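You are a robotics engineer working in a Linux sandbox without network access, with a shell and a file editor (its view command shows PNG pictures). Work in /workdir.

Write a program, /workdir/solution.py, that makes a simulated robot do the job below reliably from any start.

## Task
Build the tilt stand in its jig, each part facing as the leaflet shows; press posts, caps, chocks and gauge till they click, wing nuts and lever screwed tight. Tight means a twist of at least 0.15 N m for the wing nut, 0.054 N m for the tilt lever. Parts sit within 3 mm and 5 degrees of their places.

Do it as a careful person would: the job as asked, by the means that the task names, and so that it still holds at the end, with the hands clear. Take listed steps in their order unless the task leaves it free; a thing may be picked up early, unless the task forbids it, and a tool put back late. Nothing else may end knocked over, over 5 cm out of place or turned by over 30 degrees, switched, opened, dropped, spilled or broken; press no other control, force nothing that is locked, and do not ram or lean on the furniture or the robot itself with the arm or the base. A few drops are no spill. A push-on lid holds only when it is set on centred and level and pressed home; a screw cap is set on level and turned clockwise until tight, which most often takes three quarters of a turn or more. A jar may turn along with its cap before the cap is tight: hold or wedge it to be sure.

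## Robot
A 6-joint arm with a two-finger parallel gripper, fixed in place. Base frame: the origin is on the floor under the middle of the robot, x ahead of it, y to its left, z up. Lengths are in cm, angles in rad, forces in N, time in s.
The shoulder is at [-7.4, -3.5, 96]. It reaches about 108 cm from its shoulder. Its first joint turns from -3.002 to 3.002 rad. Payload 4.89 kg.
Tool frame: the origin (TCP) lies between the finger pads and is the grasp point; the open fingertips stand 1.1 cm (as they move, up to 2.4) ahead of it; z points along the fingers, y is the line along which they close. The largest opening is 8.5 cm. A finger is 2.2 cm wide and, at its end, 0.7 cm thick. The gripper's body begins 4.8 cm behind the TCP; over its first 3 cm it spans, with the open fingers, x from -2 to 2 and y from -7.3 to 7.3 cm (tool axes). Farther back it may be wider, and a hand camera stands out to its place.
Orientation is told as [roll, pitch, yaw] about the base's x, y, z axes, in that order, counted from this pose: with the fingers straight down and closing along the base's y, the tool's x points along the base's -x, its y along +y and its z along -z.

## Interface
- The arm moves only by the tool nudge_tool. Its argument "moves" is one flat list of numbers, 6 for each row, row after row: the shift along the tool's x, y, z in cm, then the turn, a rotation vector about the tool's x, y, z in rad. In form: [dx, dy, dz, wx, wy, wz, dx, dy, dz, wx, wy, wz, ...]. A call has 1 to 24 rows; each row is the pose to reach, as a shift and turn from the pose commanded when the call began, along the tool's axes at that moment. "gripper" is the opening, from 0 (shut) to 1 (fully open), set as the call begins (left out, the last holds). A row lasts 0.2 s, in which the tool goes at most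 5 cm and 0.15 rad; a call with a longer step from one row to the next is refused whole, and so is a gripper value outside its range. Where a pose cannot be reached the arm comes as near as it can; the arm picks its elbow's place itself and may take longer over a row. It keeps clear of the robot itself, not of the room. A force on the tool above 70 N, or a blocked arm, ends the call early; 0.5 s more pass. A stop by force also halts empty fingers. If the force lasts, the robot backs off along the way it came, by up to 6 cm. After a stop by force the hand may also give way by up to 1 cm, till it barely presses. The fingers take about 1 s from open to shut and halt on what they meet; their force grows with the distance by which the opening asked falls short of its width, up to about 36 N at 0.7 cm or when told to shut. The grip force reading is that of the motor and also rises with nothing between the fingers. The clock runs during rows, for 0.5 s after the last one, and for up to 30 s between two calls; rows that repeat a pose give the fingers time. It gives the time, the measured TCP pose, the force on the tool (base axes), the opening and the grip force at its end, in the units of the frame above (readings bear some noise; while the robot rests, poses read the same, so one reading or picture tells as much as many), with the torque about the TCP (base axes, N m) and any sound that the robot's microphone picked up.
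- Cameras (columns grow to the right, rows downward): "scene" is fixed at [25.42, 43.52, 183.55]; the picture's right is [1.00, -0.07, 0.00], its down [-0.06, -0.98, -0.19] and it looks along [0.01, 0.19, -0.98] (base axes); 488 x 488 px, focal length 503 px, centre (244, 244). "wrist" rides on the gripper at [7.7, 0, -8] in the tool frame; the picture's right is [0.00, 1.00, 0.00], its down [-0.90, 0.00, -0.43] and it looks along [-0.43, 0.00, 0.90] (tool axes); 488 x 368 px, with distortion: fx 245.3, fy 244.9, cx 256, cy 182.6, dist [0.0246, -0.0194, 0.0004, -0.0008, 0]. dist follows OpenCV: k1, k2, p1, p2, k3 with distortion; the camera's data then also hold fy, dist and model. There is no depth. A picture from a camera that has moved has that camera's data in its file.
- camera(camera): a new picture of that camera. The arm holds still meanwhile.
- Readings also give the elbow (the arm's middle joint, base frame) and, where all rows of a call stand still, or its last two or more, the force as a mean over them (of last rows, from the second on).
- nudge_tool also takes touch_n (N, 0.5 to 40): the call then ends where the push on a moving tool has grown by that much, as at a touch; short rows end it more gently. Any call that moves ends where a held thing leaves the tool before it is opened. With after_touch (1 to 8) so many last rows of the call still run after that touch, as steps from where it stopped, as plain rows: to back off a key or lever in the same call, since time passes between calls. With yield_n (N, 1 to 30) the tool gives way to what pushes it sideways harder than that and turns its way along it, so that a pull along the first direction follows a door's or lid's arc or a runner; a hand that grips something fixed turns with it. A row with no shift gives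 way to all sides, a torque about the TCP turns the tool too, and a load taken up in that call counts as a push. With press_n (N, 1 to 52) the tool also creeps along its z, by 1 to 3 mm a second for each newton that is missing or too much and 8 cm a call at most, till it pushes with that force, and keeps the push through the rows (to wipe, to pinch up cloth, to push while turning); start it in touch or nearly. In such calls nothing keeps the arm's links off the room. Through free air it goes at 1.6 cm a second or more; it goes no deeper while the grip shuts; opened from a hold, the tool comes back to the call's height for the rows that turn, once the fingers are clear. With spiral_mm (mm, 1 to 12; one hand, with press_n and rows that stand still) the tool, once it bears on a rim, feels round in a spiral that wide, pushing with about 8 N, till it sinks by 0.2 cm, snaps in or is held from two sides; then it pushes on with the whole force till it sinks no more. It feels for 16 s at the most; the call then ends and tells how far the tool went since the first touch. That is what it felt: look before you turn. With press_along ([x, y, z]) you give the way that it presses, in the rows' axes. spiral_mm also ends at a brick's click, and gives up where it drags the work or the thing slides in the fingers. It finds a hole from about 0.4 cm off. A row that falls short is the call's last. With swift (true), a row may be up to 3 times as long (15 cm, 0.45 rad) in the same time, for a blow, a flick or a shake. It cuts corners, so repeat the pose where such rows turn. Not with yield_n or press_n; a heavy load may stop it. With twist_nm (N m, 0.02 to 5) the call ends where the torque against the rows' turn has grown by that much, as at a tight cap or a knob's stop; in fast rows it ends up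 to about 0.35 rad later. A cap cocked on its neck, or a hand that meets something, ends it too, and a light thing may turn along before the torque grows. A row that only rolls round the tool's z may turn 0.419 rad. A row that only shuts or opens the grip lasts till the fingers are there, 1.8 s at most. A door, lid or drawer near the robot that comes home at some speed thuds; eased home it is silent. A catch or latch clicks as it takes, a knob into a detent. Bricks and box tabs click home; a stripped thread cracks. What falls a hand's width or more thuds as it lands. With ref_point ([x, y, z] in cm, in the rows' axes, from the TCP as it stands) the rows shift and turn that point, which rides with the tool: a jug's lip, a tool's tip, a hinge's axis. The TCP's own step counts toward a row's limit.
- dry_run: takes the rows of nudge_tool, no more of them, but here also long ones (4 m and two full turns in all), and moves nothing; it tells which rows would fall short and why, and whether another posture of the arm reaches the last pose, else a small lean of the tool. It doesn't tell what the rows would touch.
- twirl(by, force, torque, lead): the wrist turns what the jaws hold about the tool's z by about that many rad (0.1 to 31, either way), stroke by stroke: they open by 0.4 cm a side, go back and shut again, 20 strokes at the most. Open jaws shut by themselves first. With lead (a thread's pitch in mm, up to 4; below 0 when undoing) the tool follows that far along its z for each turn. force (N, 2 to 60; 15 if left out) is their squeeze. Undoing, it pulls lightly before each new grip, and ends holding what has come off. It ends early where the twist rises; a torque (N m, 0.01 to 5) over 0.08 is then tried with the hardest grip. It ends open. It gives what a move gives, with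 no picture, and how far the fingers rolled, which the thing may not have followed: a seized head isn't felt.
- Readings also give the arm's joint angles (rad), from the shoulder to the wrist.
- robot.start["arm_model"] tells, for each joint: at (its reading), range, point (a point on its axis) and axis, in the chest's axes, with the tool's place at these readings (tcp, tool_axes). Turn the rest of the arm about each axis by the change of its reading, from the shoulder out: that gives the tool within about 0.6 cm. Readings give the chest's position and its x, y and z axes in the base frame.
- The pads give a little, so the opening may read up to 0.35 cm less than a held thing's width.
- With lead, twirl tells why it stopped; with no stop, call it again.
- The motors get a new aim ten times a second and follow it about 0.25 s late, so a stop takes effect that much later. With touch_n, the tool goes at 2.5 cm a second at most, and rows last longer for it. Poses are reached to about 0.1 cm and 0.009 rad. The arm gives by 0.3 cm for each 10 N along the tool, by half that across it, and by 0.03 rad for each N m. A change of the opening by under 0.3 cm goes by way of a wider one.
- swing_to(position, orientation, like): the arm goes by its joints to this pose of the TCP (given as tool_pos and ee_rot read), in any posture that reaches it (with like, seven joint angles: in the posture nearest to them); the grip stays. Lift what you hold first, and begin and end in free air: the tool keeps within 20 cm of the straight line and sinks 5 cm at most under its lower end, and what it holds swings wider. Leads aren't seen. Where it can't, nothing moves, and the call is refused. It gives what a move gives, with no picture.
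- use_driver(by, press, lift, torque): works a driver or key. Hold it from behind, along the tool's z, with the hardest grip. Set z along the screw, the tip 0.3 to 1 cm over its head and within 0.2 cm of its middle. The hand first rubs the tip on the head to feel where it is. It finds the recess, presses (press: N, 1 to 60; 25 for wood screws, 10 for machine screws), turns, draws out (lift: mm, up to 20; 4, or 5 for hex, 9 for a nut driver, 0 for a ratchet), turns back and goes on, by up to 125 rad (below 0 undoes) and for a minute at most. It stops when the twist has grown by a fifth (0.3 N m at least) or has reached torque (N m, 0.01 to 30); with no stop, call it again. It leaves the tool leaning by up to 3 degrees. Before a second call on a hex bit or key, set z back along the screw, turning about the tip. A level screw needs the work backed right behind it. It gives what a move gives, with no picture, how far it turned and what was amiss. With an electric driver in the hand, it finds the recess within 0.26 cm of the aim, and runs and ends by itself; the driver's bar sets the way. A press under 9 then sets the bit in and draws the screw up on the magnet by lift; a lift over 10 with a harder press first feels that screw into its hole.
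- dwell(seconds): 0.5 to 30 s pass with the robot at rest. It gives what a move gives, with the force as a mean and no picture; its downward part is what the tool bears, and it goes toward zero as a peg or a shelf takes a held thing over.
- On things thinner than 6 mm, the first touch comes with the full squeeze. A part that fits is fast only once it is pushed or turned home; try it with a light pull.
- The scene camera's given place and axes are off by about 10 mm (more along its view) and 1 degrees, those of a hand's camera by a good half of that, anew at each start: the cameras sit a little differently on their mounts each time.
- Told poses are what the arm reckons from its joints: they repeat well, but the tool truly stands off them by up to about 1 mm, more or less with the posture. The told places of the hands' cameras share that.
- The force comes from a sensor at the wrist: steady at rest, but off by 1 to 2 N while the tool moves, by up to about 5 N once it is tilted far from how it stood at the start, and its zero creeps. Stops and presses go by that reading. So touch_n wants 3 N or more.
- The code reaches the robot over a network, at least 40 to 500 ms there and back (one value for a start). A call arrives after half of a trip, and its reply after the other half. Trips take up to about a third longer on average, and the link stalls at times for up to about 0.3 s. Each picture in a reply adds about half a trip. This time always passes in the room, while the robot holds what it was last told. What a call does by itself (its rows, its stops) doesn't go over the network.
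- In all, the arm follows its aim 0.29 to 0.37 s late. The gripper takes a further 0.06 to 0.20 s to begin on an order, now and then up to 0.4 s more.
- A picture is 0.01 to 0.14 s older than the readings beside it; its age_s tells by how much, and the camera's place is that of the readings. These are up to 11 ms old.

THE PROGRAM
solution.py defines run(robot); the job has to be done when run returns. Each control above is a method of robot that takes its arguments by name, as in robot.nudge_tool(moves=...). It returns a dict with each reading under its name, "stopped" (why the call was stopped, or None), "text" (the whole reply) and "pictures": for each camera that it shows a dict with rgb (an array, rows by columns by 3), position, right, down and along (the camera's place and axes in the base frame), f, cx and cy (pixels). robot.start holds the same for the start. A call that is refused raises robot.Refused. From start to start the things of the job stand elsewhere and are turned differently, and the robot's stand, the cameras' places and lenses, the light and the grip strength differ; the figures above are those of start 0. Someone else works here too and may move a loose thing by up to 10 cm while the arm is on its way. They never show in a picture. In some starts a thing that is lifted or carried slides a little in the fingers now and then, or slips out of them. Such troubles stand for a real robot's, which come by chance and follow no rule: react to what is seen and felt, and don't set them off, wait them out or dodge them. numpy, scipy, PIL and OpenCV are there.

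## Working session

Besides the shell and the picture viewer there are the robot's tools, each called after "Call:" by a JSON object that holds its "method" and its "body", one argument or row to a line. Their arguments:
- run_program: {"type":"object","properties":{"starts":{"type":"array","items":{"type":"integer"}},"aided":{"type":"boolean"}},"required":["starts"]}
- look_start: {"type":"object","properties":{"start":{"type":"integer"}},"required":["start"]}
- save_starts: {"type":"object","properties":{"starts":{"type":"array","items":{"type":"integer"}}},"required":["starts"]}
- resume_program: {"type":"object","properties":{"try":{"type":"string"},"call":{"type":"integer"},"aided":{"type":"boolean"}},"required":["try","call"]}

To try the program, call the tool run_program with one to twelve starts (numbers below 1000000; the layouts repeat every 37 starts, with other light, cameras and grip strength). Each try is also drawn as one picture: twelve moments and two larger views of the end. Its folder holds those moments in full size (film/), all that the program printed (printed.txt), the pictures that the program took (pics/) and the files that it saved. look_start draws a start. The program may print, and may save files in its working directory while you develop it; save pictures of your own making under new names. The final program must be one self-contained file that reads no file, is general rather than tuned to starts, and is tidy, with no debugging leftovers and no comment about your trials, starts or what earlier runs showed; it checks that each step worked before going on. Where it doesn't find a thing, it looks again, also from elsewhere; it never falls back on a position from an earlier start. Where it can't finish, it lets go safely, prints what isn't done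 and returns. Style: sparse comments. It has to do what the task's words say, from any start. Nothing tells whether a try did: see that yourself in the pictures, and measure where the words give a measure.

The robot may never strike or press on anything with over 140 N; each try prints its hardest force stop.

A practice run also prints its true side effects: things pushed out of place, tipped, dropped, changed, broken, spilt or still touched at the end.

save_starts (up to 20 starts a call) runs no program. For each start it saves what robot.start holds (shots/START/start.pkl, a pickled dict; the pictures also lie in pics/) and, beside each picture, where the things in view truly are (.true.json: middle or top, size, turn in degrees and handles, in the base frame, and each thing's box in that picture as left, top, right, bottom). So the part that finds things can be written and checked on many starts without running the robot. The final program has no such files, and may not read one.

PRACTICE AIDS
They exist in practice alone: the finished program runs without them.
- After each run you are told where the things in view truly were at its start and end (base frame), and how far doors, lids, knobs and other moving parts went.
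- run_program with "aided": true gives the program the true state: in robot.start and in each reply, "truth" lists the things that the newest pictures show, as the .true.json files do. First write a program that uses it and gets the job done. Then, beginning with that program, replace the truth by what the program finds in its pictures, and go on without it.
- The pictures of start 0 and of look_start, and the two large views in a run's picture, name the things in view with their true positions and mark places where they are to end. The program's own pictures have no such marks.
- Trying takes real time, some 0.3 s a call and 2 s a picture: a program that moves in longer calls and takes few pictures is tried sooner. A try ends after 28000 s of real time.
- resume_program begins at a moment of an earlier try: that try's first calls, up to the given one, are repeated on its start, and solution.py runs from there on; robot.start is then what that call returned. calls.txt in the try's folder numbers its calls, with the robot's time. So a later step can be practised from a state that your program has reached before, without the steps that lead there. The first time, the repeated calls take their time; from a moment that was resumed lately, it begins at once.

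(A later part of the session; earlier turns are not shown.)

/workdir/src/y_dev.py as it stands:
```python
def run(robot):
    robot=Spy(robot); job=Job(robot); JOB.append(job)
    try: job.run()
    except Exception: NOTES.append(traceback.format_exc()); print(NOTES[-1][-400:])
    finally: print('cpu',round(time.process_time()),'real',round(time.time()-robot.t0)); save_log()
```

```bash
cd /workdir && ls -la . src tmp && cat build.sh && wc -l src/*.py
```

```text
.:
total 140
drwxr-xr-x 10 agent agent  4096 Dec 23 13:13 .
drwxr-xr-x 22 root  root   4096 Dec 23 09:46 ..
drwxr-xr-x  2 agent agent  4096 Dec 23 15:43 __pycache__
-rwxr-xr-x  1 agent agent   216 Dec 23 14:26 build.sh
drwxr-xr-x  2 agent agent  4096 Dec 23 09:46 pics
drwxr-xr-x 44 agent agent  4096 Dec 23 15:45 runs
drwxr-xr-x 42 agent agent  4096 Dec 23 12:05 shots
-rw-r--r--  1 agent agent 97780 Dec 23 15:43 solution.py
drwxr-xr-x  2 agent agent  4096 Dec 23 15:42 src
drwxr-xr-x  2 agent agent  4096 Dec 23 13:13 src_old
drwxr-xr-x  3 agent agent  4096 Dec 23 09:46 start0
drwxr-xr-x  2 agent agent  4096 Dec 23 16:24 tmp

src:
total 136
drwxr-xr-x  2 agent agent  4096 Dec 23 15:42 .
drwxr-xr-x 10 agent agent  4096 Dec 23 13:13 ..
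-rw-r--r--  1 agent agent  7370 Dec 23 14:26 a_geom.py
-rw-r--r--  1 agent agent  5766 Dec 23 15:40 b_parts.py
-rw-r--r--  1 agent agent  7069 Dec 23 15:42 c_view.py
-rw-r--r--  1 agent agent  6697 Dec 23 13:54 d_arm.py
-rw-r--r--  1 agent agent  4236 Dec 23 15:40 e_jig.py
-rw-r--r--  1 agent agent 13696 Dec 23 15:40 f_fit.py
-rw-r--r--  1 agent agent  9641 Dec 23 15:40 g_bench.py
-rw-r--r--  1 agent agent 13175 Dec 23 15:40 h_plan.py
-rw-r--r--  1 agent agent  7083 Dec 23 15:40 i_eyes.py
-rw-r--r--  1 agent agent  6329 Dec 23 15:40 j_hands.py
-rw-r--r--  1 agent agent 10904 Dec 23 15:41 k_job.py
-rw-r--r--  1 agent agent  3687 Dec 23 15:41 x_dev.py
-rw-r--r--  1 agent agent  1153 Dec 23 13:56 y_data.py
-rw-r--r--  1 agent agent   273 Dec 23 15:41 y_dev.py
-rw-r--r--  1 agent agent  2127 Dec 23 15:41 y_exp.py

tmp:
total 21152
drwxr-xr-x  2 agent agent    4096 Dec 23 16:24 .
drwxr-xr-x 10 agent agent    4096 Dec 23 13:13 ..
-rw-r--r--  1 agent agent  799601 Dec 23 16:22 a.png
-rw-r--r--  1 agent agent 1121717 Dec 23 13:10 b.png
-rw-r--r--  1 agent agent    2522 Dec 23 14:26 bench_012_start14.pkl
-rw-r--r--  1 agent agent    2522 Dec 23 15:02 bench_012_start18.pkl
-rw-r--r--  1 agent agent    2522 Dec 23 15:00 bench_012_start19.pkl
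-rw-r--r--  1 agent agent    2522 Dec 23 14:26 bench_012_start2.pkl
-rw-r--r--  1 agent agent    2522 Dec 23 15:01 bench_012_start20.pkl
-rw-r--r--  1 agent agent    2522 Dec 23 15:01 bench_012_start23.pkl
-rw-r--r--  1 agent agent    2522 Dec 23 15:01 bench_012_start26.pkl
-rw-r--r--  1 agent agent    2522 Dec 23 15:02 bench_012_start29.pkl
-rw-r--r--  1 agent agent    2522 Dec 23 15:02 bench_012_start32.pkl
-rw-r--r--  1 agent agent    2522 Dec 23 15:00 bench_012_start4.pkl
-rw-r--r--  1 agent agent    2522 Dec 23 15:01 bench_012_start7.pkl
-rw-r--r--  1 agent agent    2522 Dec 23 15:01 bench_012_start8.pkl
-rw-r--r--  1 agent agent    1381 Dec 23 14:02 cal_012_start14.pkl
-rw-r--r--  1 agent agent    1381 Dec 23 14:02 cal_012_start18.pkl
-rw-r--r--  1 agent agent    1381 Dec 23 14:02 cal_012_start19.pkl
-rw-r--r--  1 agent agent    1381 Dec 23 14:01 cal_012_start2.pkl
-rw-r--r--  1 agent agent    1381 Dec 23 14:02 cal_012_start20.pkl
-rw-r--r--  1 agent agent    1381 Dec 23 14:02 cal_012_start23.pkl
-rw-r--r--  1 agent agent    1381 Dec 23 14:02 cal_012_start26.pkl
-rw-r--r--  1 agent agent    1381 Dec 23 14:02 cal_012_start29.pkl
-rw-r--r--  1 agent agent    1381 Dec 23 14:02 cal_012_start32.pkl
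-rw-r--r--  1 agent agent    1381 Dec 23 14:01 cal_012_start4.pkl
-rw-r--r--  1 agent agent    1381 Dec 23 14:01 cal_012_start7.pkl
-rw-r--r--  1 agent agent    1381 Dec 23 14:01 cal_012_start8.pkl
-rw-r--r--  1 agent agent    4993 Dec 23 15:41 dev.py
-rw-r--r--  1 agent agent    3486 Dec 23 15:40 e1.py
-rw-r--r--  1 agent agent    1516 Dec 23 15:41 e2.py
-rw-r--r--  1 agent agent     285 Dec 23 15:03 ed.py
-rw-r--r--  1 agent agent   11273 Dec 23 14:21 inst.pkl
-rw-r--r--  1 agent agent     825 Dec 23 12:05 lay.py
-rw-r--r--  1 agent agent 3334726 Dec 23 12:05 m0.png
-rw-r--r--  1 agent agent 3468829 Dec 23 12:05 m1.png
-rw-r--r--  1 agent agent 3249809 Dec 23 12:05 m2.png
-rw-r--r--  1 agent agent 3264499 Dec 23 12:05 m3.png
-rw-r--r--  1 agent agent     684 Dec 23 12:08 mont.py
-rwxr-xr-x  1 agent agent     271 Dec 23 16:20 n.sh
-rw-r--r--  1 agent agent    1605 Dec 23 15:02 o1.txt
-rw-r--r--  1 agent agent    1088 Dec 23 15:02 o2.txt
-rw-r--r--  1 agent agent    1895 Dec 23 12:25 par.pkl
-rw-r--r--  1 agent agent    4538 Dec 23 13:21 pfit.py
-rw-r--r--  1 agent agent 2068531 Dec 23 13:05 s0.png
-rw-r--r--  1 agent agent 2193466 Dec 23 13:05 s15.png
-rw-r--r--  1 agent agent    6057 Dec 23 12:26 shapes0.py
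-rw-r--r--  1 agent agent     704 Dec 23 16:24 stat.py
-rw-r--r--  1 agent agent     508 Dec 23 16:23 t.py
-rw-r--r--  1 agent agent     991 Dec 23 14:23 t2.py
-rw-r--r--  1 agent agent     915 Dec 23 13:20 t_loc.py
-rw-r--r--  1 agent agent 1945113 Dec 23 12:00 z.png
#!/bin/bash
cd /workdir
if [ "$1" = final ]; then cat src/[a-w]_*.py | grep -v '#dbg$' > solution.py; else cat src/[a-w]_*.py src/x_dev.py ${1:-src/y_dev.py} > solution.py; fi
python3 -m py_compile solution.py; date
  208 src/a_geom.py
  107 src/b_parts.py
  143 src/c_view.py
  146 src/d_arm.py
   75 src/e_jig.py
  273 src/f_fit.py
  172 src/g_bench.py
  240 src/h_plan.py
  143 src/i_eyes.py
  146 src/j_hands.py
  231 src/k_job.py
   48 src/x_dev.py
   19 src/y_data.py
    5 src/y_dev.py
   39 src/y_exp.py
 1995 total
```

```bash
cd /workdir && cat src/a_geom.py src/b_parts.py src/c_view.py
```

```text
"""Builds the tilt stand: finds the parts with the cameras, sets them upright and fits them in the leaflet's order.

Lengths are in cm. Poses are 4 x 4 matrices. The jig frame lies on the board under the middle of the
stand's base, x to the right and y towards the leaflet.
"""
import functools
import itertools

import cv2
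import numpy as np
from scipy import ndimage, sparse
from scipy.spatial import ConvexHull
from scipy.spatial.transform import Rotation

PI = np.pi
EX, EY, EZ = np.eye(3)
DOWN = np.diag([-1.0, 1.0, -1.0])


def say(*a, **k): pass #dbg
# ---------------------------------------------------------------- geometry

def rot(v):
    return cv2.Rodrigues(np.asarray(v, float))[0]


def rotvec(R):
    return Rotation.from_matrix(R[:3, :3]).as_rotvec()


def rz(a):
    return rot([0, 0, a])


def pose(p=(0, 0, 0), R=None):
    T = np.eye(4)
    T[:3, 3] = p
    if R is not None:
        T[:3, :3] = R
    return T


def inv(T):
    return pose(-T[:3, :3].T @ T[:3, 3], T[:3, :3].T)


def apply(T, p):
    return np.asarray(p, float) @ T[:3, :3].T + T[:3, 3]


def shifted(T, d):
    return pose(T[:3, 3] + d, T[:3, :3])


def twist(x):
    return pose(x[:3], rot(x[3:6]))


def untwist(T):
    return np.r_[T[:3, 3], rotvec(T)]


def norm(v):
    return float(np.linalg.norm(v))


def unit(v):
    v = np.asarray(v, float)
    return v / (np.linalg.norm(v, axis=-1, keepdims=True) + 1e-12)


def cross(a, b):
    return np.array([a[1] * b[2] - a[2] * b[1], a[2] * b[0] - a[0] * b[2], a[0] * b[1] - a[1] * b[0]])


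def wrap(a):
    return (a + PI) % (2 * PI) - PI


def yaw_of(T):
    return float(np.arctan2(T[1, 0] - T[0, 1], T[0, 0] + T[1, 1]))


def tilt_of(T):
    return float(np.arccos(np.clip(T[2, 2], -1, 1)))


def turn_to(a, b):
    """The smallest rotation that takes direction a to b."""
    axis = cross(a, b)
    return rot(unit(axis) * np.arctan2(norm(axis), np.dot(a, b)))


def level(T):
    return pose(T[:3, 3], turn_to(T[:3, 2], EZ) @ T[:3, :3])


# ---------------------------------------------------------------- shapes

class Solid:
    """A convex piece of a shape."""

    def __init__(self, corners, tag='', outline_only=False):
        corners = np.asarray(corners, float)
        hull = ConvexHull(corners)
        keep = np.unique(np.round(hull.equations, 5) + 0.0, axis=0, return_index=True)[1]
        self.planes = hull.equations[keep]
        self.corners = corners[hull.vertices]
        self.tag = tag
        self.edges = []
        on = np.abs(self.corners @ self.planes[:, :3].T + self.planes[:, 3]) < 1e-4
        shared = on.T.astype(int) @ on.astype(int)
        for i, j in zip(*np.nonzero(np.triu(shared, 1) >= 2)):
            a, b = self.corners[on[:, i] & on[:, j]][:2]
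            n, m = self.planes[i, :3], self.planes[j, :3]
            self.edges.append((a, b, n, m, outline_only or n @ m > 0.93))

    def depth(self, points):
        """Signed distance to the surface, negative inside; a little short near corners."""
        return (points @ self.planes[:, :3].T + self.planes[:, 3]).max(-1)


def box(x, y, z, tag=''):
    spans = [(-s, s) if np.isscalar(s) else s for s in (x, y, z)]
    return Solid(list(itertools.product(*spans)), tag)


def prism(profile, axis, span, tag='', **kw):
    return Solid([np.insert(np.array(p, float), axis, s) for p in profile for s in span], tag, **kw)


def lathe(profile, at=(0, 0), axis=2, tag='', sides=20, **kw):
    """A convex body of revolution from (radius, height) pairs."""
    turn = np.arange(sides) * 2 * PI / sides
    return Solid([np.insert([at[0] + r * np.cos(a), at[1] + r * np.sin(a)], axis, h)
                  for r, h in profile for a in turn], tag, **kw)


def rod(r, span, at=(0, 0), axis=2, tag=''):
    return lathe([(r, span[0]), (r, span[1])], at, axis, tag)


def loop(points, normal, tag='mark'):
    """Edges drawn on a face: the rim of a hole, a slot or a display."""
    points, normal = np.asarray(points, float), np.asarray(normal, float)
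    return [(a, b, normal, normal, False, tag) for a, b in zip(points, np.roll(points, -1, 0))]


def ring(r, at, z, up=1, tag='mark'):
    turn = np.arange(16) * PI / 8
    return loop(np.c_[at[0] + r * np.cos(turn), at[1] + r * np.sin(turn), np.full(16, z)], up * EZ, tag)


class Shape:
    """Convex pieces, with points along their edges for matching against pictures."""

    def __init__(self, solids, marks=(), step=0.2):
        self.solids = solids
        self.corners = np.vstack([s.corners for s in solids])
        self.lo, self.hi = self.corners.min(0), self.corners.max(0)
        self.centre = (self.lo + self.hi) / 2
        self.radius = np.linalg.norm(self.corners - self.centre, axis=1).max()
        self.planes = np.vstack([s.planes for s in solids])
        self.starts = np.cumsum([0] + [len(s.planes) for s in solids])[:-1]
        edges = [e + (s.tag,) for s in solids for e in s.edges] + list(marks)
        rows, tags = [], []
        for a, b, n, m, smooth, tag in edges:
            length = norm(b - a)
            count = max(1, round(length / step))
            for t in (np.arange(count) + 0.5) / count:
                rows.append(np.r_[a + (b - a) * t, (b - a) / length, n, m, smooth, length / count])
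                tags.append(tag)
        rows, tags = np.array(rows), np.array(tags)
        point, n, m = rows[:, :3], rows[:, 6:9], rows[:, 9:12]
        # where two pieces meet flush there is no edge
        flush = np.zeros(len(rows), bool)
        for a, b in ((n, m), (m, n)):
            out = unit(a - b * (a * b).sum(1, keepdims=True))
            flush |= (self.depth(point + 0.02 * out - 0.004 * b) < 0) & (self.depth(point + 0.02 * out + 0.004 * b) > 0)
        flush &= (n * m).sum(1) < 0.999
        keep = ~flush & (self.depth(point) > -0.005)
        rows, self.tags = rows[keep], tags[keep]
        self.point, self.tangent, self.n, self.m = rows[:, :3], rows[:, 3:6], rows[:, 6:9], rows[:, 9:12]
        self.smooth, self.length = rows[:, 12] > 0, rows[:, 13]
        points = np.vstack([self.corners, self.point])
        self.hull = points[np.unique(np.floor(points / step), axis=0, return_index=True)[1]]

    def depth(self, points):
        d = points @ self.planes[:, :3].T + self.planes[:, 3]
        return np.maximum.reduceat(d, self.starts, axis=-1).min(-1)

    def entry(self, eye, points, shrink=0.0):
        """The fraction of the way from eye to each point at which the shape is hit; inf for a miss."""
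        at_eye = (self.planes[:, :3] @ eye + self.planes[:, 3] + shrink).astype(np.float32)
        slope = (points - eye).astype(np.float32) @ self.planes[:, :3].T.astype(np.float32)
        slope[np.abs(slope) < 1e-7] = 1e-7
        t = -at_eye / slope
        enter = np.maximum.reduceat(np.where(slope < 0, t, 0), self.starts, axis=1)
        leave = np.minimum.reduceat(np.where(slope > 0, t, np.inf), self.starts, axis=1)
        return np.where(enter < leave, enter, np.inf).min(1)

    def visible(self, eye):
        """Indices of the edge points seen from eye, and which of them lie on the outline."""
        to_eye = eye - self.point
        a, b = (to_eye * self.n).sum(1) > 0, (to_eye * self.m).sum(1) > 0
        idx = np.nonzero(np.where(self.smooth, a != b, a | b))[0]
        hit = self.entry(eye, self.point[idx], 0.012)
        return idx[hit > 1], ((a != b)[idx] & np.isinf(hit))[hit > 1]


# ---------------------------------------------------------------- the kit

SIDES = (-1, 1)
HERE = np.eye(4)
TABLE, BASE_TOP, FOOT, FORK, AXLE, DECK = -1.8, 0.8, 0.77, 5.6, 5.0, 0.8
BEARING_X, STUD_Y, PIN_Y, POST_AT = 8.85, 5.2, -2.3, (4.53, -5.2)
BOARD_X, BOARD_Y = (-34, 34), (-13.5, 18.5)


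def rectangle(x, y, z):
    return [(-x, -y, z), (x, -y, z), (x, y, z), (-x, y, z)]


def rounded(x, y, h, r):
    """A block with rounded top edges, as a block whose top is drawn in by as much."""
    return Solid(rectangle(x, y, 0) + rectangle(x, y, h - 3 * r) + rectangle(x - 0.3 * r, y - 0.3 * r, h - 0.2 * r))


BOARD = Shape(
    [box(BOARD_X, BOARD_Y, (TABLE, 0), 'board')]
    + [box(11.6, (s * 7.6, s * 8.4), (0, 0.78), 'rim') for s in SIDES]
    + [box((s * 10.8, s * 11.6), 7.6, (0, 0.78), 'rim') for s in SIDES], step=0.4)

BASE = Shape(
    [box(10.7, 7.5, (0, BASE_TOP), 'base')]
    + [rod(0.29, (BASE_TOP, top), (s * x, y), tag='pin') for s in SIDES
       for x, y, top in ((BEARING_X, STUD_Y, 2.95), (BEARING_X, PIN_Y, 1.8), (*POST_AT, 1.77))], step=0.2)

SHAPES = {
    'upright': Shape(
        [box(0.9, (-3.2, 6.4), (0, FOOT), 'foot'), box(0.7, 1.4, (FOOT, 4.58))]
        + [box(0.7, (s * 0.44, s * 1.4), (4.58, FORK)) for s in SIDES]
        + [lathe([(0.23, FORK), (0.23, 6.0), (0.13, 6.2)], (0, s), sides=12, outline_only=True) for s in SIDES],
        [e for y in (PIN_Y, STUD_Y) for e in ring(0.33, (0, y), FOOT) + ring(0.33, (0, y), 0, -1)], 0.2),
    'washer': Shape([rod(0.9, (0, 0.3))], ring(0.32, (0, 0), 0.3) + ring(0.32, (0, 0), 0, -1), 0.15),
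    'nut': Shape(
        [rod(0.7, (0, 1.0))]
        + [prism([(s * x, z) for x, z in ((0.6, 0.25), (1.3, 0.65), (1.6, 1.1), (1.6, 1.57), (1.3, 1.9), (0.9, 1.9), (0.55, 1))],
                 1, (-0.2, 0.2)) for s in SIDES],
        ring(0.32, (0, 0), 1.0) + ring(0.32, (0, 0), 0, -1), 0.15),
    'post': Shape([rod(0.645, (0, 5.38))], step=0.15),
    'platform': Shape(
        [box(6.78, (-8.39, 5.19), (0.41, DECK), 'plate'), box(2.2, (4.62, 5.19), (DECK, 2.25), 'handle'),
         box(1.3, (-7.51, -6.89), (DECK, 1.48), 'rib'), rod(0.4, (-9.8, 10.0), axis=0, tag='steel'),
         box((10.0, 11.4), 0.7, (-0.7, 0.67), 'steel'), rod(0.26, (0.67, 1.73), (10.7, 0), tag='steel')]
        + [box((s * 4.99, s * 5.59), (-3.26, -0.74), (DECK, 1.45), 'rib') for s in SIDES]
        + [rod(0.68, (s * 7.44, s * 8.03), axis=0, tag='steel') for s in SIDES], step=0.3),
    'cap': Shape([rounded(0.69, 1.79, 1.38, 0.12)], step=0.15),
    'chock': Shape(
        [box(0.8, 0.3, (0, 0.9))]
        + [prism([(s * 1.75, 0), (s * 0.3, 0), (s * 0.3, 0.9), (s * 1.75, 1.75)], 0, (-0.8, 0.8)) for s in SIDES],
        loop(rectangle(0.41, 1.36, 0), -EZ), 0.15),
    'gauge': Shape([rounded(1.89, 0.99, 2.97, 0.15)], step=0.15),
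    'lever': Shape(
        [rod(0.65, (0, 1.1)), rod(0.39, (1.1, 4.62)),
         lathe([(0.45, 4.62), (1.07, 4.91), (1.11, 5.7), (0.99, 6.52), (0.44, 6.78)], outline_only=True)], step=0.15),
}

TABLE_TOP = Shape([box(80, (-18.5, 60), (TABLE - 4, TABLE), 'table')], step=200)
LEAFLET = Shape([box(21, (0, 30), (-0.5, 0), 'leaflet')], step=1.0)
LEAFLET_LEAN = 1.0
WALLS = Shape([box((59, 99), (-19, 60), (TABLE, 12)), box((-99, -62), (-19, 60), (TABLE, 60)), box(99, (44, 60), (TABLE, 60))], step=200)
# where the jig offers parts on pegs
HOMES = {'washer': [(-25.8, -10, 0.9), (-25.8, -3.8, 0.9)], 'post': [(16, -9, 0), (21, -9, 0)], 'lever': [(27, -9, 0)]}
HOLDERS = Shape(
    [box((x - 0.5, x + 0.5), (y - 1.35, y + 1.35), (0, 1.8)) for x in (17, 24) for y in (4.5, 13.7)]
    + [lathe([(0.62, 0), (0.62, z)], (x, y), sides=8, outline_only=True) for x, y, z in HOMES['washer']]
    + [lathe([(0.25, 0), (0.25, 1.2)], (x, y), sides=6, outline_only=True) for at in HOMES.values() for x, y, _ in at], step=0.4)
KIT = ['platform', 'upright', 'upright', 'gauge', 'chock', 'chock', 'washer', 'washer', 'post', 'post', 'lever', 'cap', 'cap', 'nut', 'nut']
ROUND = ('washer', 'post', 'lever')
HALF_TURNS = [np.diag(d).astype(float) for d in ((1, 1, 1), (-1, -1, 1), (1, -1, -1), (-1, 1, -1))]
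# turns that leave a part's outline as it is
LOOKALIKE = {'upright': HALF_TURNS[:1], 'platform': HALF_TURNS[:1], 'nut': HALF_TURNS[:2], 'chock': HALF_TURNS[:2],
             'gauge': HALF_TURNS, 'cap': HALF_TURNS + [rot(EY * PI / 2) @ R for R in HALF_TURNS],
             'washer': HALF_TURNS[::2], 'post': HALF_TURNS[::2], 'lever': HALF_TURNS[:1]}
CAMERA_AT, CAMERA_AXIS = np.array([7.7, 0, -8]), np.array([-0.431, 0, 0.902])


def reach_of_tips(opening):
    """How far the fingertips stand ahead of the TCP."""
    return np.sqrt(5.715 ** 2 - (opening / 2 - 0.55) ** 2) - 3.245


def hand(opening):
    return hand_shape(round(opening * 5) / 5, True)


def fingers(opening):
    return hand_shape(round(opening * 10) / 10, False)


@functools.lru_cache(None)
def hand_shape(opening, whole):
    h, t = opening / 2, reach_of_tips(opening)
    swing = np.arctan2(h - 0.55, t + 3.245) + 0.88

    def link(a, b):
        return [np.add(p, 0.6 * rz(u)[:2, 0]) for p in (a, b) for u in np.arange(4) * PI / 2]

    finger = [([(h, t), (h + 0.7, t), (h + 0.7, t - 3.75), (h, t - 3.75)], 1.1, 'pad'),
              ([(h + 0.7, t - 0.3), (h + 1.35, t - 1.6), (h + 3, t - 4.7), (h + 2.6, t - 5.7), (h + 0.2, t - 4.6)], 0.75, 'finger'),
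              (link((1.27, -7.7), (h + 0.72, t - 4.45)), 1.95, 'finger'),
              (link((h + 2.6, t - 5.1), (3.06 + 3.15 * np.sin(swing), -8.35 + 3.15 * np.cos(swing))), 1.35, 'finger')]
    return Shape([prism(np.array(profile) * (s, 1), 0, (-width, width), tag) for s in SIDES for profile, width, tag in finger]
                 + [box(1.95, 4, (-9, -6.4))] + [box(3.75, 4.2, (-16, -7.6)), box((3.75, 10.6), 2.4, (-12, -7.3))] * whole, step=0.35)


# ---------------------------------------------------------------- pictures

# half-planes in log(red / green), log(green / blue), counted from the board's colour
HUES = {'platform': [(-1, 0, -0.45)], 'chock': [(-0.6, 0.5, -0.275), (-1, 0, 0.7), (1, 0, 0.1)],
        'upright': [(1, -0.08, -0.58), (-0.62, 1, 0)], 'gauge': [(1, 0, -0.8), (0.62, -1, 0)]}


class View:
    """One picture and the pose of its camera."""

    def __init__(self, pic, frame=HERE):
        self.img = np.ascontiguousarray(pic['rgb']).astype(np.float32)
        self.h, self.w = self.img.shape[:2]
        u, _, vt = np.linalg.svd(np.c_[pic['right'], pic['down'], pic['along']])
        self.T = self.told = inv(frame) @ pose(pic['position'], u @ vt)
        self.f = self.told_f = np.array([pic['f'], pic.get('fy', pic['f'])])
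        self.c = np.array([pic['cx'], pic['cy']]) - 0.5
        self.dist = np.array(pic.get('dist', np.zeros(5)), float)
        self.free = np.ones((self.h, self.w), bool)
        self.tool, self.opening, self.load = None, None, []
        self.colours = {}
        r, g, b = cv2.split(np.log(cv2.GaussianBlur(self.img, (0, 0), 0.5) + 3))
        self.tone, self.tint = cv2.merge([r - g, g - b, (r + g + b) / 3]), np.zeros(3, np.float32)

    @property
    def eye(self):
        return self.T[:3, 3]

    def project(self, points):
        """Pixels of points given in the camera's frame."""
        z = np.maximum(points[..., 2], 0.3)
        x, y = points[..., 0] / z, points[..., 1] / z
        k1, k2, p1, p2, k3 = self.dist
        r = np.minimum(x * x + y * y, 2.0)
        return np.stack([x * k + 2 * p1 * x * y + p2 * (r + 2 * x * x),
                         y * k + 2 * p2 * x * y + p1 * (r + 2 * y * y)], -1) * self.f + self.c

    def pixel(self, points):
        return self.project(apply(inv(self.T), points))

    def rays(self, uv):
        K = np.array([[self.f[0], 0, self.c[0]], [0, self.f[1], self.c[1]], [0, 0, 1]])
        xy = cv2.undistortPoints(np.asarray(uv, float).reshape(-1, 1, 2), K, self.dist).reshape(-1, 2)
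        return unit(np.c_[xy, np.ones(len(xy))]) @ self.T[:3, :3].T

    def sees(self, uv, margin=3):
        u, v = np.round(uv[..., 0]).astype(int), np.round(uv[..., 1]).astype(int)
        inside = (u >= margin) & (u < self.w - margin) & (v >= margin) & (v < self.h - margin)
        return inside & self.free[v.clip(0, self.h - 1), u.clip(0, self.w - 1)]

    def colour(self, kind):
        """Where the picture has the colour of that kind of part, between 0 and 1."""
        if kind not in self.colours:
            red, yellow, _ = cv2.split(self.tone - self.tint)
            margin = np.min([a * red + b * yellow + c for a, b, c in HUES[kind]], 0)
            self.colours[kind] = np.clip(0.5 + 4 * margin, 0, 1)
        return self.colours[kind]

    def stencil(self, kind):
        return cv2.merge([60 * self.colour(kind)] * 2)

    def cover(self, things, grow=0):
        """The pixels covered by (solids, pose) pairs."""
        mask = np.zeros((self.h, self.w), np.uint8)
        for solids, T in things:
            for solid in solids:
                p = apply(inv(self.T) @ T, solid.corners)
                ahead, behind = p[p[:, 2] > 1], p[p[:, 2] <= 1][:, None]
                if len(ahead):
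                    p = np.vstack([ahead, *(ahead + (behind - ahead) * (1 - ahead[:, 2:]) / (behind - ahead)[..., 2:])])
                    uv = np.round(self.project(p) * 8).astype(np.int32)
                    cv2.fillConvexPoly(mask, cv2.convexHull(uv), 1, shift=3)
        return cv2.dilate(mask, np.ones((2 * grow + 1,) * 2, np.uint8)) > 0

    def hide_hand(self, grow=3):
        self.free = ~self.cover([(fingers(self.opening).solids, self.tool)] + self.load, grow)


def sample(img, uv, border=cv2.BORDER_REPLICATE):
    uv = np.asarray(uv, np.float32)
    flat = uv.reshape(-1, 2)
    padded = np.resize(flat, (-(-len(flat) // 1024), 1024, 2)) if len(flat) > 1024 else flat[None]
    out = cv2.remap(img, padded, None, cv2.INTER_LINEAR, borderMode=border)
    return out.reshape((-1,) + img.shape[2:])[:len(flat)].reshape(uv.shape[:-1] + img.shape[2:])


class Edges:
    """The edges of a shape at pose T as one view should show them, and the picture's edges near them."""

    def __init__(self, view, shape, T, reach, others=(), img=None):
        C = inv(view.T) @ T
        idx, outline = shape.visible(inv(C)[:3, 3])
        p = apply(C, shape.point[idx])
        uv = view.project(p)
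        along = view.project(p + 0.01 * shape.tangent[idx] @ C[:3, :3].T) - uv
        stretch = np.linalg.norm(along, axis=1) * p[:, 2] / (0.01 * view.f[0])
        ok = view.sees(uv) & (p[:, 2] > 2) & (stretch > 0.25)
        for other, To in others:
            if ok.any():
                O = inv(To) @ view.T
                ok[ok] = other.entry(O[:3, 3], apply(O, p[ok]), 0.1) > 1
        self.idx, self.p, self.uv, self.outline, self.C = idx[ok], p[ok], uv[ok], outline[ok], C
        spacing = shape.length[self.idx] * stretch[ok] * view.f[0] / self.p[:, 2]
        self.weight = np.minimum(spacing / 3, 1)
        along = unit(along[ok])
        self.normal = np.c_[along[:, 1], -along[:, 0]]
        x, y, z = self.p.T
        a, b = (self.normal * view.f).T
        self.grad = np.c_[a / z, b / z, -(a * x + b * y) / z ** 2]
        self.offset = self.strength = np.zeros(0)
        if reach and len(self.idx):
            self.search(view.img if img is None else img, along, reach)

    def search(self, img, along, reach):
        s = np.arange(-reach - 1.5, reach + 1.6, 0.5)
        line = self.uv[:, None] + self.normal[:, None] * s[:, None]
        colour = sample(img, [line - along[:, None], line, line + along[:, None]]).mean(0)
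        mean, change = colour.mean(1), colour[:, 3:] - colour[:, :-3]
        # a change of hue counts for more than one of brightness, which may be a shadow
        shade = np.einsum('nsc,nc->ns', change, unit(mean))
        step = np.sqrt(np.maximum(4 * (change ** 2).sum(2) - 3 * shade ** 2, 0))
        mid = (s[3:] + s[:-3])[1:-1] / 2
        before, here, after = step[:, :-2], step[:, 1:-1], step[:, 2:]
        peak = (here >= before) & (here > after)
        best = np.argmax(peak * np.sqrt(here) * np.exp(-0.5 * (mid / (0.6 * reach)) ** 2), axis=1)
        row = np.arange(len(best))
        a, b, c = before[row, best], here[row, best], after[row, best]
        self.offset = mid[best] + np.clip(0.25 * (c - a) / np.maximum(2 * b - a - c, 1e-3), -0.25, 0.25)
        self.strength = peak[row, best] * b ** 3 / (b ** 3 + (5 + 0.04 * mean.mean(1)) ** 3)

    def pull(self, scale):
        return self.weight * self.strength / (1 + (self.offset / scale) ** 2) ** 2

    def by_object(self, centre):
        """How the edges move with a twist of the object about a point of its own frame."""
        g = self.grad @ self.C[:3, :3]
        return np.c_[g, np.cross(apply(inv(self.C), self.p) - centre, g)]

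    def by_camera(self):
        return -np.c_[self.grad, np.cross(self.p, self.grad)]
```

```bash
cd /workdir && cat src/d_arm.py src/e_jig.py
```

```text
# ---------------------------------------------------------------- arm

class Kinematics:
    """Closed-form inverse kinematics for the elbow-up posture, sized from the robot's own arm model."""

    def __init__(self, start):
        model = start['arm_model']
        point = np.array(model['point']) + start['chest position']
        axis = np.array(model['axis'])
        tcp = np.array(model['tcp']) + start['chest position']
        side = axis[1]
        flat = point - np.outer(point @ side, side)
        wrist = point[5] + axis[5] * ((point[6] - point[5]) @ axis[5])
        self.origin = np.r_[point[0, :2], point[1, 2]]
        self.upper, self.fore = norm(flat[3] - flat[1]), norm(flat[4] - flat[3])
        self.link = abs((wrist - point[4]) @ axis[5])
        self.offset = (wrist - self.origin) @ side
        self.hand = norm(tcp - wrist)
        self.limits = np.array(model['range'])[[0, 1, 3, 4, 5, 6]]
        self.heading = 0.0

    def reframe(self, D):
        self.origin, self.heading = apply(inv(D), self.origin), self.heading + yaw_of(D)

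    def frame(self, p, z):
        """Joints 1 to 5 for a tool at p pointing along z, the tool's axes at zero roll, and the reach to spare."""
        w = p - self.hand * z - self.origin
        q1 = np.arctan2(w[1], w[0]) - np.arcsin(min(1.0, self.offset / max(norm(w[:2]), 1e-6)))
        out, side, _ = rz(q1).T
        link = unit(cross(z, side))
        r, h = (w - self.link * link) @ out, (w - self.link * link)[2]
        a, b = self.upper, self.fore
        q3 = np.arccos(np.clip((r * r + h * h - a * a - b * b) / (2 * a * b), -1, 1))
        q2 = np.arctan2(r, h) - np.arctan2(b * np.sin(q3), a + b * np.cos(q3))
        q4 = q2 + q3 + np.arctan2(link[2], link @ out)
        q5 = np.arccos(np.clip(z @ side, -1, 1))
        return np.array([wrap(q1 + self.heading), q2, q3, q4, q5]), np.array([-link, cross(link, z), z]).T, a + b - np.hypot(r, h)

    def links(self, T):
        """Points along the wrist and the forearm."""
        q, R, _ = self.frame(T[:3, 3], T[:3, 2])
        out, side, _ = rz(q[0] - self.heading).T
        wrist = T[:3, 3] - self.hand * T[:3, 2]
        knuckle = wrist + self.link * R[:, 0]
        end = knuckle - self.offset * side
        elbow = self.origin + self.upper * (np.sin(q[1]) * out + np.cos(q[1]) * EZ)
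        return np.array([wrist + 5 * T[:3, 2], wrist - 2 * T[:3, 2], knuckle, knuckle + 2 * R[:, 0], (knuckle + end) / 2, end,
                         (3 * end + elbow) / 4, (end + elbow) / 2])

    def solve(self, T):
        q, R, spare = self.frame(T[:3, 3], T[:3, 2])
        return np.r_[q, np.arctan2(T[:3, 0] @ R[:, 1], T[:3, 0] @ R[:, 0])], spare

    def roll(self, T):
        return self.solve(T)[0][5]

    def with_roll(self, p, z, roll):
        return pose(p, self.frame(p, z)[1] @ rz(roll))

    def reaches(self, T, spare=1.0, margin=0.06):
        q, left = self.solve(T)
        others = [0, 1, 3, 4, 5]
        within = (q > self.limits[:, 0] + margin) & (q < self.limits[:, 1] - margin)
        return left > spare and within[others].all() and q[2] < 2.6 and 0.45 < q[4] < PI - 0.45

    def path(self, start, goal, step=4.0, turn=0.13):
        """A straight line on which the last joint turns evenly, so that it never runs into its stop."""
        r0, r1 = self.roll(start), self.roll(goal)
        lean = rotvec(turn_to(start[:3, 2], goal[:3, 2]))
        count = max(1, int(np.ceil(norm(goal[:3, 3] - start[:3, 3]) / step)))
        while True:
            poses = [self.with_roll(start[:3, 3] * (1 - t) + goal[:3, 3] * t, rot(lean * t) @ start[:3, 2], r0 + (r1 - r0) * t)
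                     for t in np.arange(1, count + 1) / count]
            widest = max(norm(rotvec(inv(a) @ b)) for a, b in zip([start] + poses, poses))
            if widest <= turn:
                return poses
            count = max(count + 1, int(count * widest / turn))


class Arm:
    """The robot's controls in terms of poses. aim is the pose last commanded, T the one measured."""

    def __init__(self, robot):
        self.robot = robot
        self.kin = Kinematics(robot.start)
        self.frame = HERE
        self.clicks = 0
        self.note(robot.start)
        self.aim = self.T

    def reframe(self, D):
        self.frame = self.frame @ D
        self.T, self.aim = inv(D) @ self.T, inv(D) @ self.aim
        self.kin.reframe(D)

    def note(self, reply):
        self.T = inv(self.frame) @ pose(reply['tool_pos'], Rotation.from_euler('xyz', reply['ee_rot']).as_matrix() @ DOWN)
        self.force = np.array(reply.get('mean force', reply['force']), float) @ self.frame[:3, :3]
        self.torque = np.array(reply['torque'], float) @ self.frame[:3, :3]
        self.opening = reply['opening']
        self.stopped = bool(reply['stopped']) or 'out of reach' in reply['text']
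        heard = ' '.join(line for line in reply['text'].splitlines() if line.startswith('heard'))
        self.clicks += 'snap' in heard or 'click' in heard

    def rows(self, poses, jaw=None, **options):
        """Runs through the poses; tells whether it got to the last."""
        if jaw is not None:
            options['gripper'] = float(np.clip(jaw / 8.5, 0, 1))
        for i in range(0, len(poses), 24):
            back = inv(self.aim)
            self.note(self.robot.nudge_tool(moves=[float(x) for T in poses[i:i + 24] for x in untwist(back @ T)], **options))
            self.aim = self.T if self.stopped or 'press_n' in options else poses[i:i + 24][-1]
            if self.stopped:
                return False
        return True

    def move(self, *goals, step=4.0, hold=0, fast=False, **options):
        poses, start = [], self.aim
        for goal in goals:
            poses += self.kin.path(start, goal, 8.0, 0.3) if fast else self.kin.path(start, goal, step)
            start = goal
            poses += [goal] * fast
        return self.rows(poses + [start] * hold, **options, **({'swift': True} if fast else {}))

    def settle(self, goal, within=0.025):
        """In free air, brings the measured pose onto the goal."""
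        for _ in range(4):
            error = untwist(inv(self.T) @ goal)
            if norm(error[:3]) + 3 * norm(error[3:]) < within:
                break
            self.aim = self.T
            self.move(goal, step=1.5, hold=1)
        self.aim = self.T

    def grip(self, opening):
        self.rows([self.aim], jaw=opening)

    def wait(self, seconds=0.5):
        self.note(self.robot.dwell(seconds=seconds))

    def view(self, camera='wrist'):
        view = View(self.robot.camera(camera=camera)['pictures'][camera], self.frame)
        view.tool, view.opening = self.T, self.opening
        return view


# ---------------------------------------------------------------- finding the jig

BLUE_AREA = Shape([box(BOARD_X, BOARD_Y, (-0.1, 0)), box(11.6, 8.4, (0.2, 0.3))], step=0.6)


def blue_of(view):
    red, yellow, _ = cv2.split(cv2.GaussianBlur(view.tone, (0, 0), 1.0))
    plain = (red > -0.55) & (view.img.max(2) > 40)
    return (plain & (red + yellow < np.percentile((red + yellow)[plain], 5) + 0.27)).astype(np.float32)


def spot_board(views, middles, yaws, span):
    """The jig's rough pose from the board's colour, tried around each of the middles, and how well it matches."""
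    blues = [(2 * blue_of(v) - 1) * v.free for v in views]
    cells = np.stack(np.meshgrid(*[np.arange(-44, 45.0)] * 2), -1)
    templates = []
    for yaw in yaws:
        x, y = np.moveaxis(cells @ rz(yaw)[:2, :2], -1, 0)
        outside = np.maximum(abs(x) - BOARD_X[1], np.maximum(BOARD_Y[0] - y, y - BOARD_Y[1]))
        inside = np.maximum(11.6 - abs(x), 0) * np.maximum(8.4 - abs(y), 0) > 0
        templates.append(np.where(inside, -1, np.where(outside < 0, 1, -1.0 * (outside < 4))).astype(np.float32))
    best = (-1, HERE)
    for middle in middles:
        grid = middle + np.stack(np.meshgrid(*[np.arange(-44.0 - span, 45 + span)] * 2, [0]), -1)[:, :, 0]
        plans = [sample(blue, v.pixel(grid), cv2.BORDER_CONSTANT) for v, blue in zip(views, blues)]
        plan = sum(plans) / np.maximum(1, sum(abs(p) for p in plans))
        for yaw, template in zip(yaws, templates):
            _, score, _, (i, j) = cv2.minMaxLoc(cv2.matchTemplate(plan, template, cv2.TM_CCORR))
            if score / abs(template).sum() > best[0]:
                best = (score / abs(template).sum(), pose(grid[j + 44, i + 44], rz(yaw)))
    return best


class Lens:
    """What the wrist camera's true place and focal length differ by from the told ones."""

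    def __init__(self):
        self.shift, self.zoom, self.offset = np.zeros(6), 0.0, np.zeros(3)
        self.tint = np.zeros(3, np.float32)

    def place(self, view, slack=np.zeros(6)):
        view.T = shifted(view.told, -self.offset) @ twist(self.shift) @ twist(slack)
        view.f = view.told_f * (1 + self.zoom)
        view.tint = self.tint

    def calibrate(self, views, jig, height_known=False):
        """Fits lens and jig to the board's edges; gives the jig's pose in the views' frame and the share of edges found."""
        if len(views) > 3:
            A = np.vstack([np.c_[v.tool[:3, :3], np.eye(3)] for v in views])
            self.offset = np.linalg.lstsq(A, np.concatenate([(v.told - v.tool)[:3, 3] for v in views]), rcond=None)[0][3:]
        sigma = np.r_[3, 3, 0.01 if height_known else 3, 0.001, 0.001, 0.05, 1, 1, 1.5, 0.02, 0.02, 0.02, 0.005, ([0.03] * 3 + [0.0012] * 3) * len(views)]
        x = np.r_[untwist(jig), self.shift, self.zoom, np.zeros(6 * len(views))]
        masks = [cv2.GaussianBlur(blue_of(v), (0, 0), 1)[..., None].repeat(3, 2) * 100 for v in views]
        for reach in (20, 20, 16, 12, 10, 8, 6, 5, 4, 4, 3, 3, 2, 2, 1.5, 1.5)[9 * height_known:]:
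            H, g, found = np.diag(sigma ** -2), -x / sigma ** 2, []
            for i, view in enumerate(views):
                own = np.arange(13 + 6 * i, 19 + 6 * i)
                self.place(view, x[own])
                view.hide_hand(int(reach) + 2)
                T = twist(x)
                for e in ([Edges(view, BLUE_AREA, T, reach, img=masks[i])] if reach > 5 else
                          [Edges(view, BOARD, T, reach, [(BASE, T)]), Edges(view, BASE, T, reach, [(BOARD, T)])]):
                    A = np.c_[e.by_object(0), e.by_camera(), ((e.uv - view.c) * e.normal).sum(1), e.by_camera()]
                    w = e.pull(reach / 2.5) * min(1, 4 / reach) ** 2
                    cols = np.r_[:13, own]
                    H[np.ix_(cols, cols)] += A.T @ (A * w[:, None])
                    g[cols] += A.T @ (w * e.offset)
                    found.append((w.sum(), e.weight.sum()))
            x += np.linalg.solve(H, g)
            self.shift, self.zoom = x[6:12].copy(), x[12]
        self.tint = np.median(np.vstack([v.tone[m[..., 0] > 99] for v, m in zip(views, masks)]), 0)
        self.slacks = x[13:].reshape(-1, 6)
        return twist(x), np.divide(*np.sum(found, 0))
```

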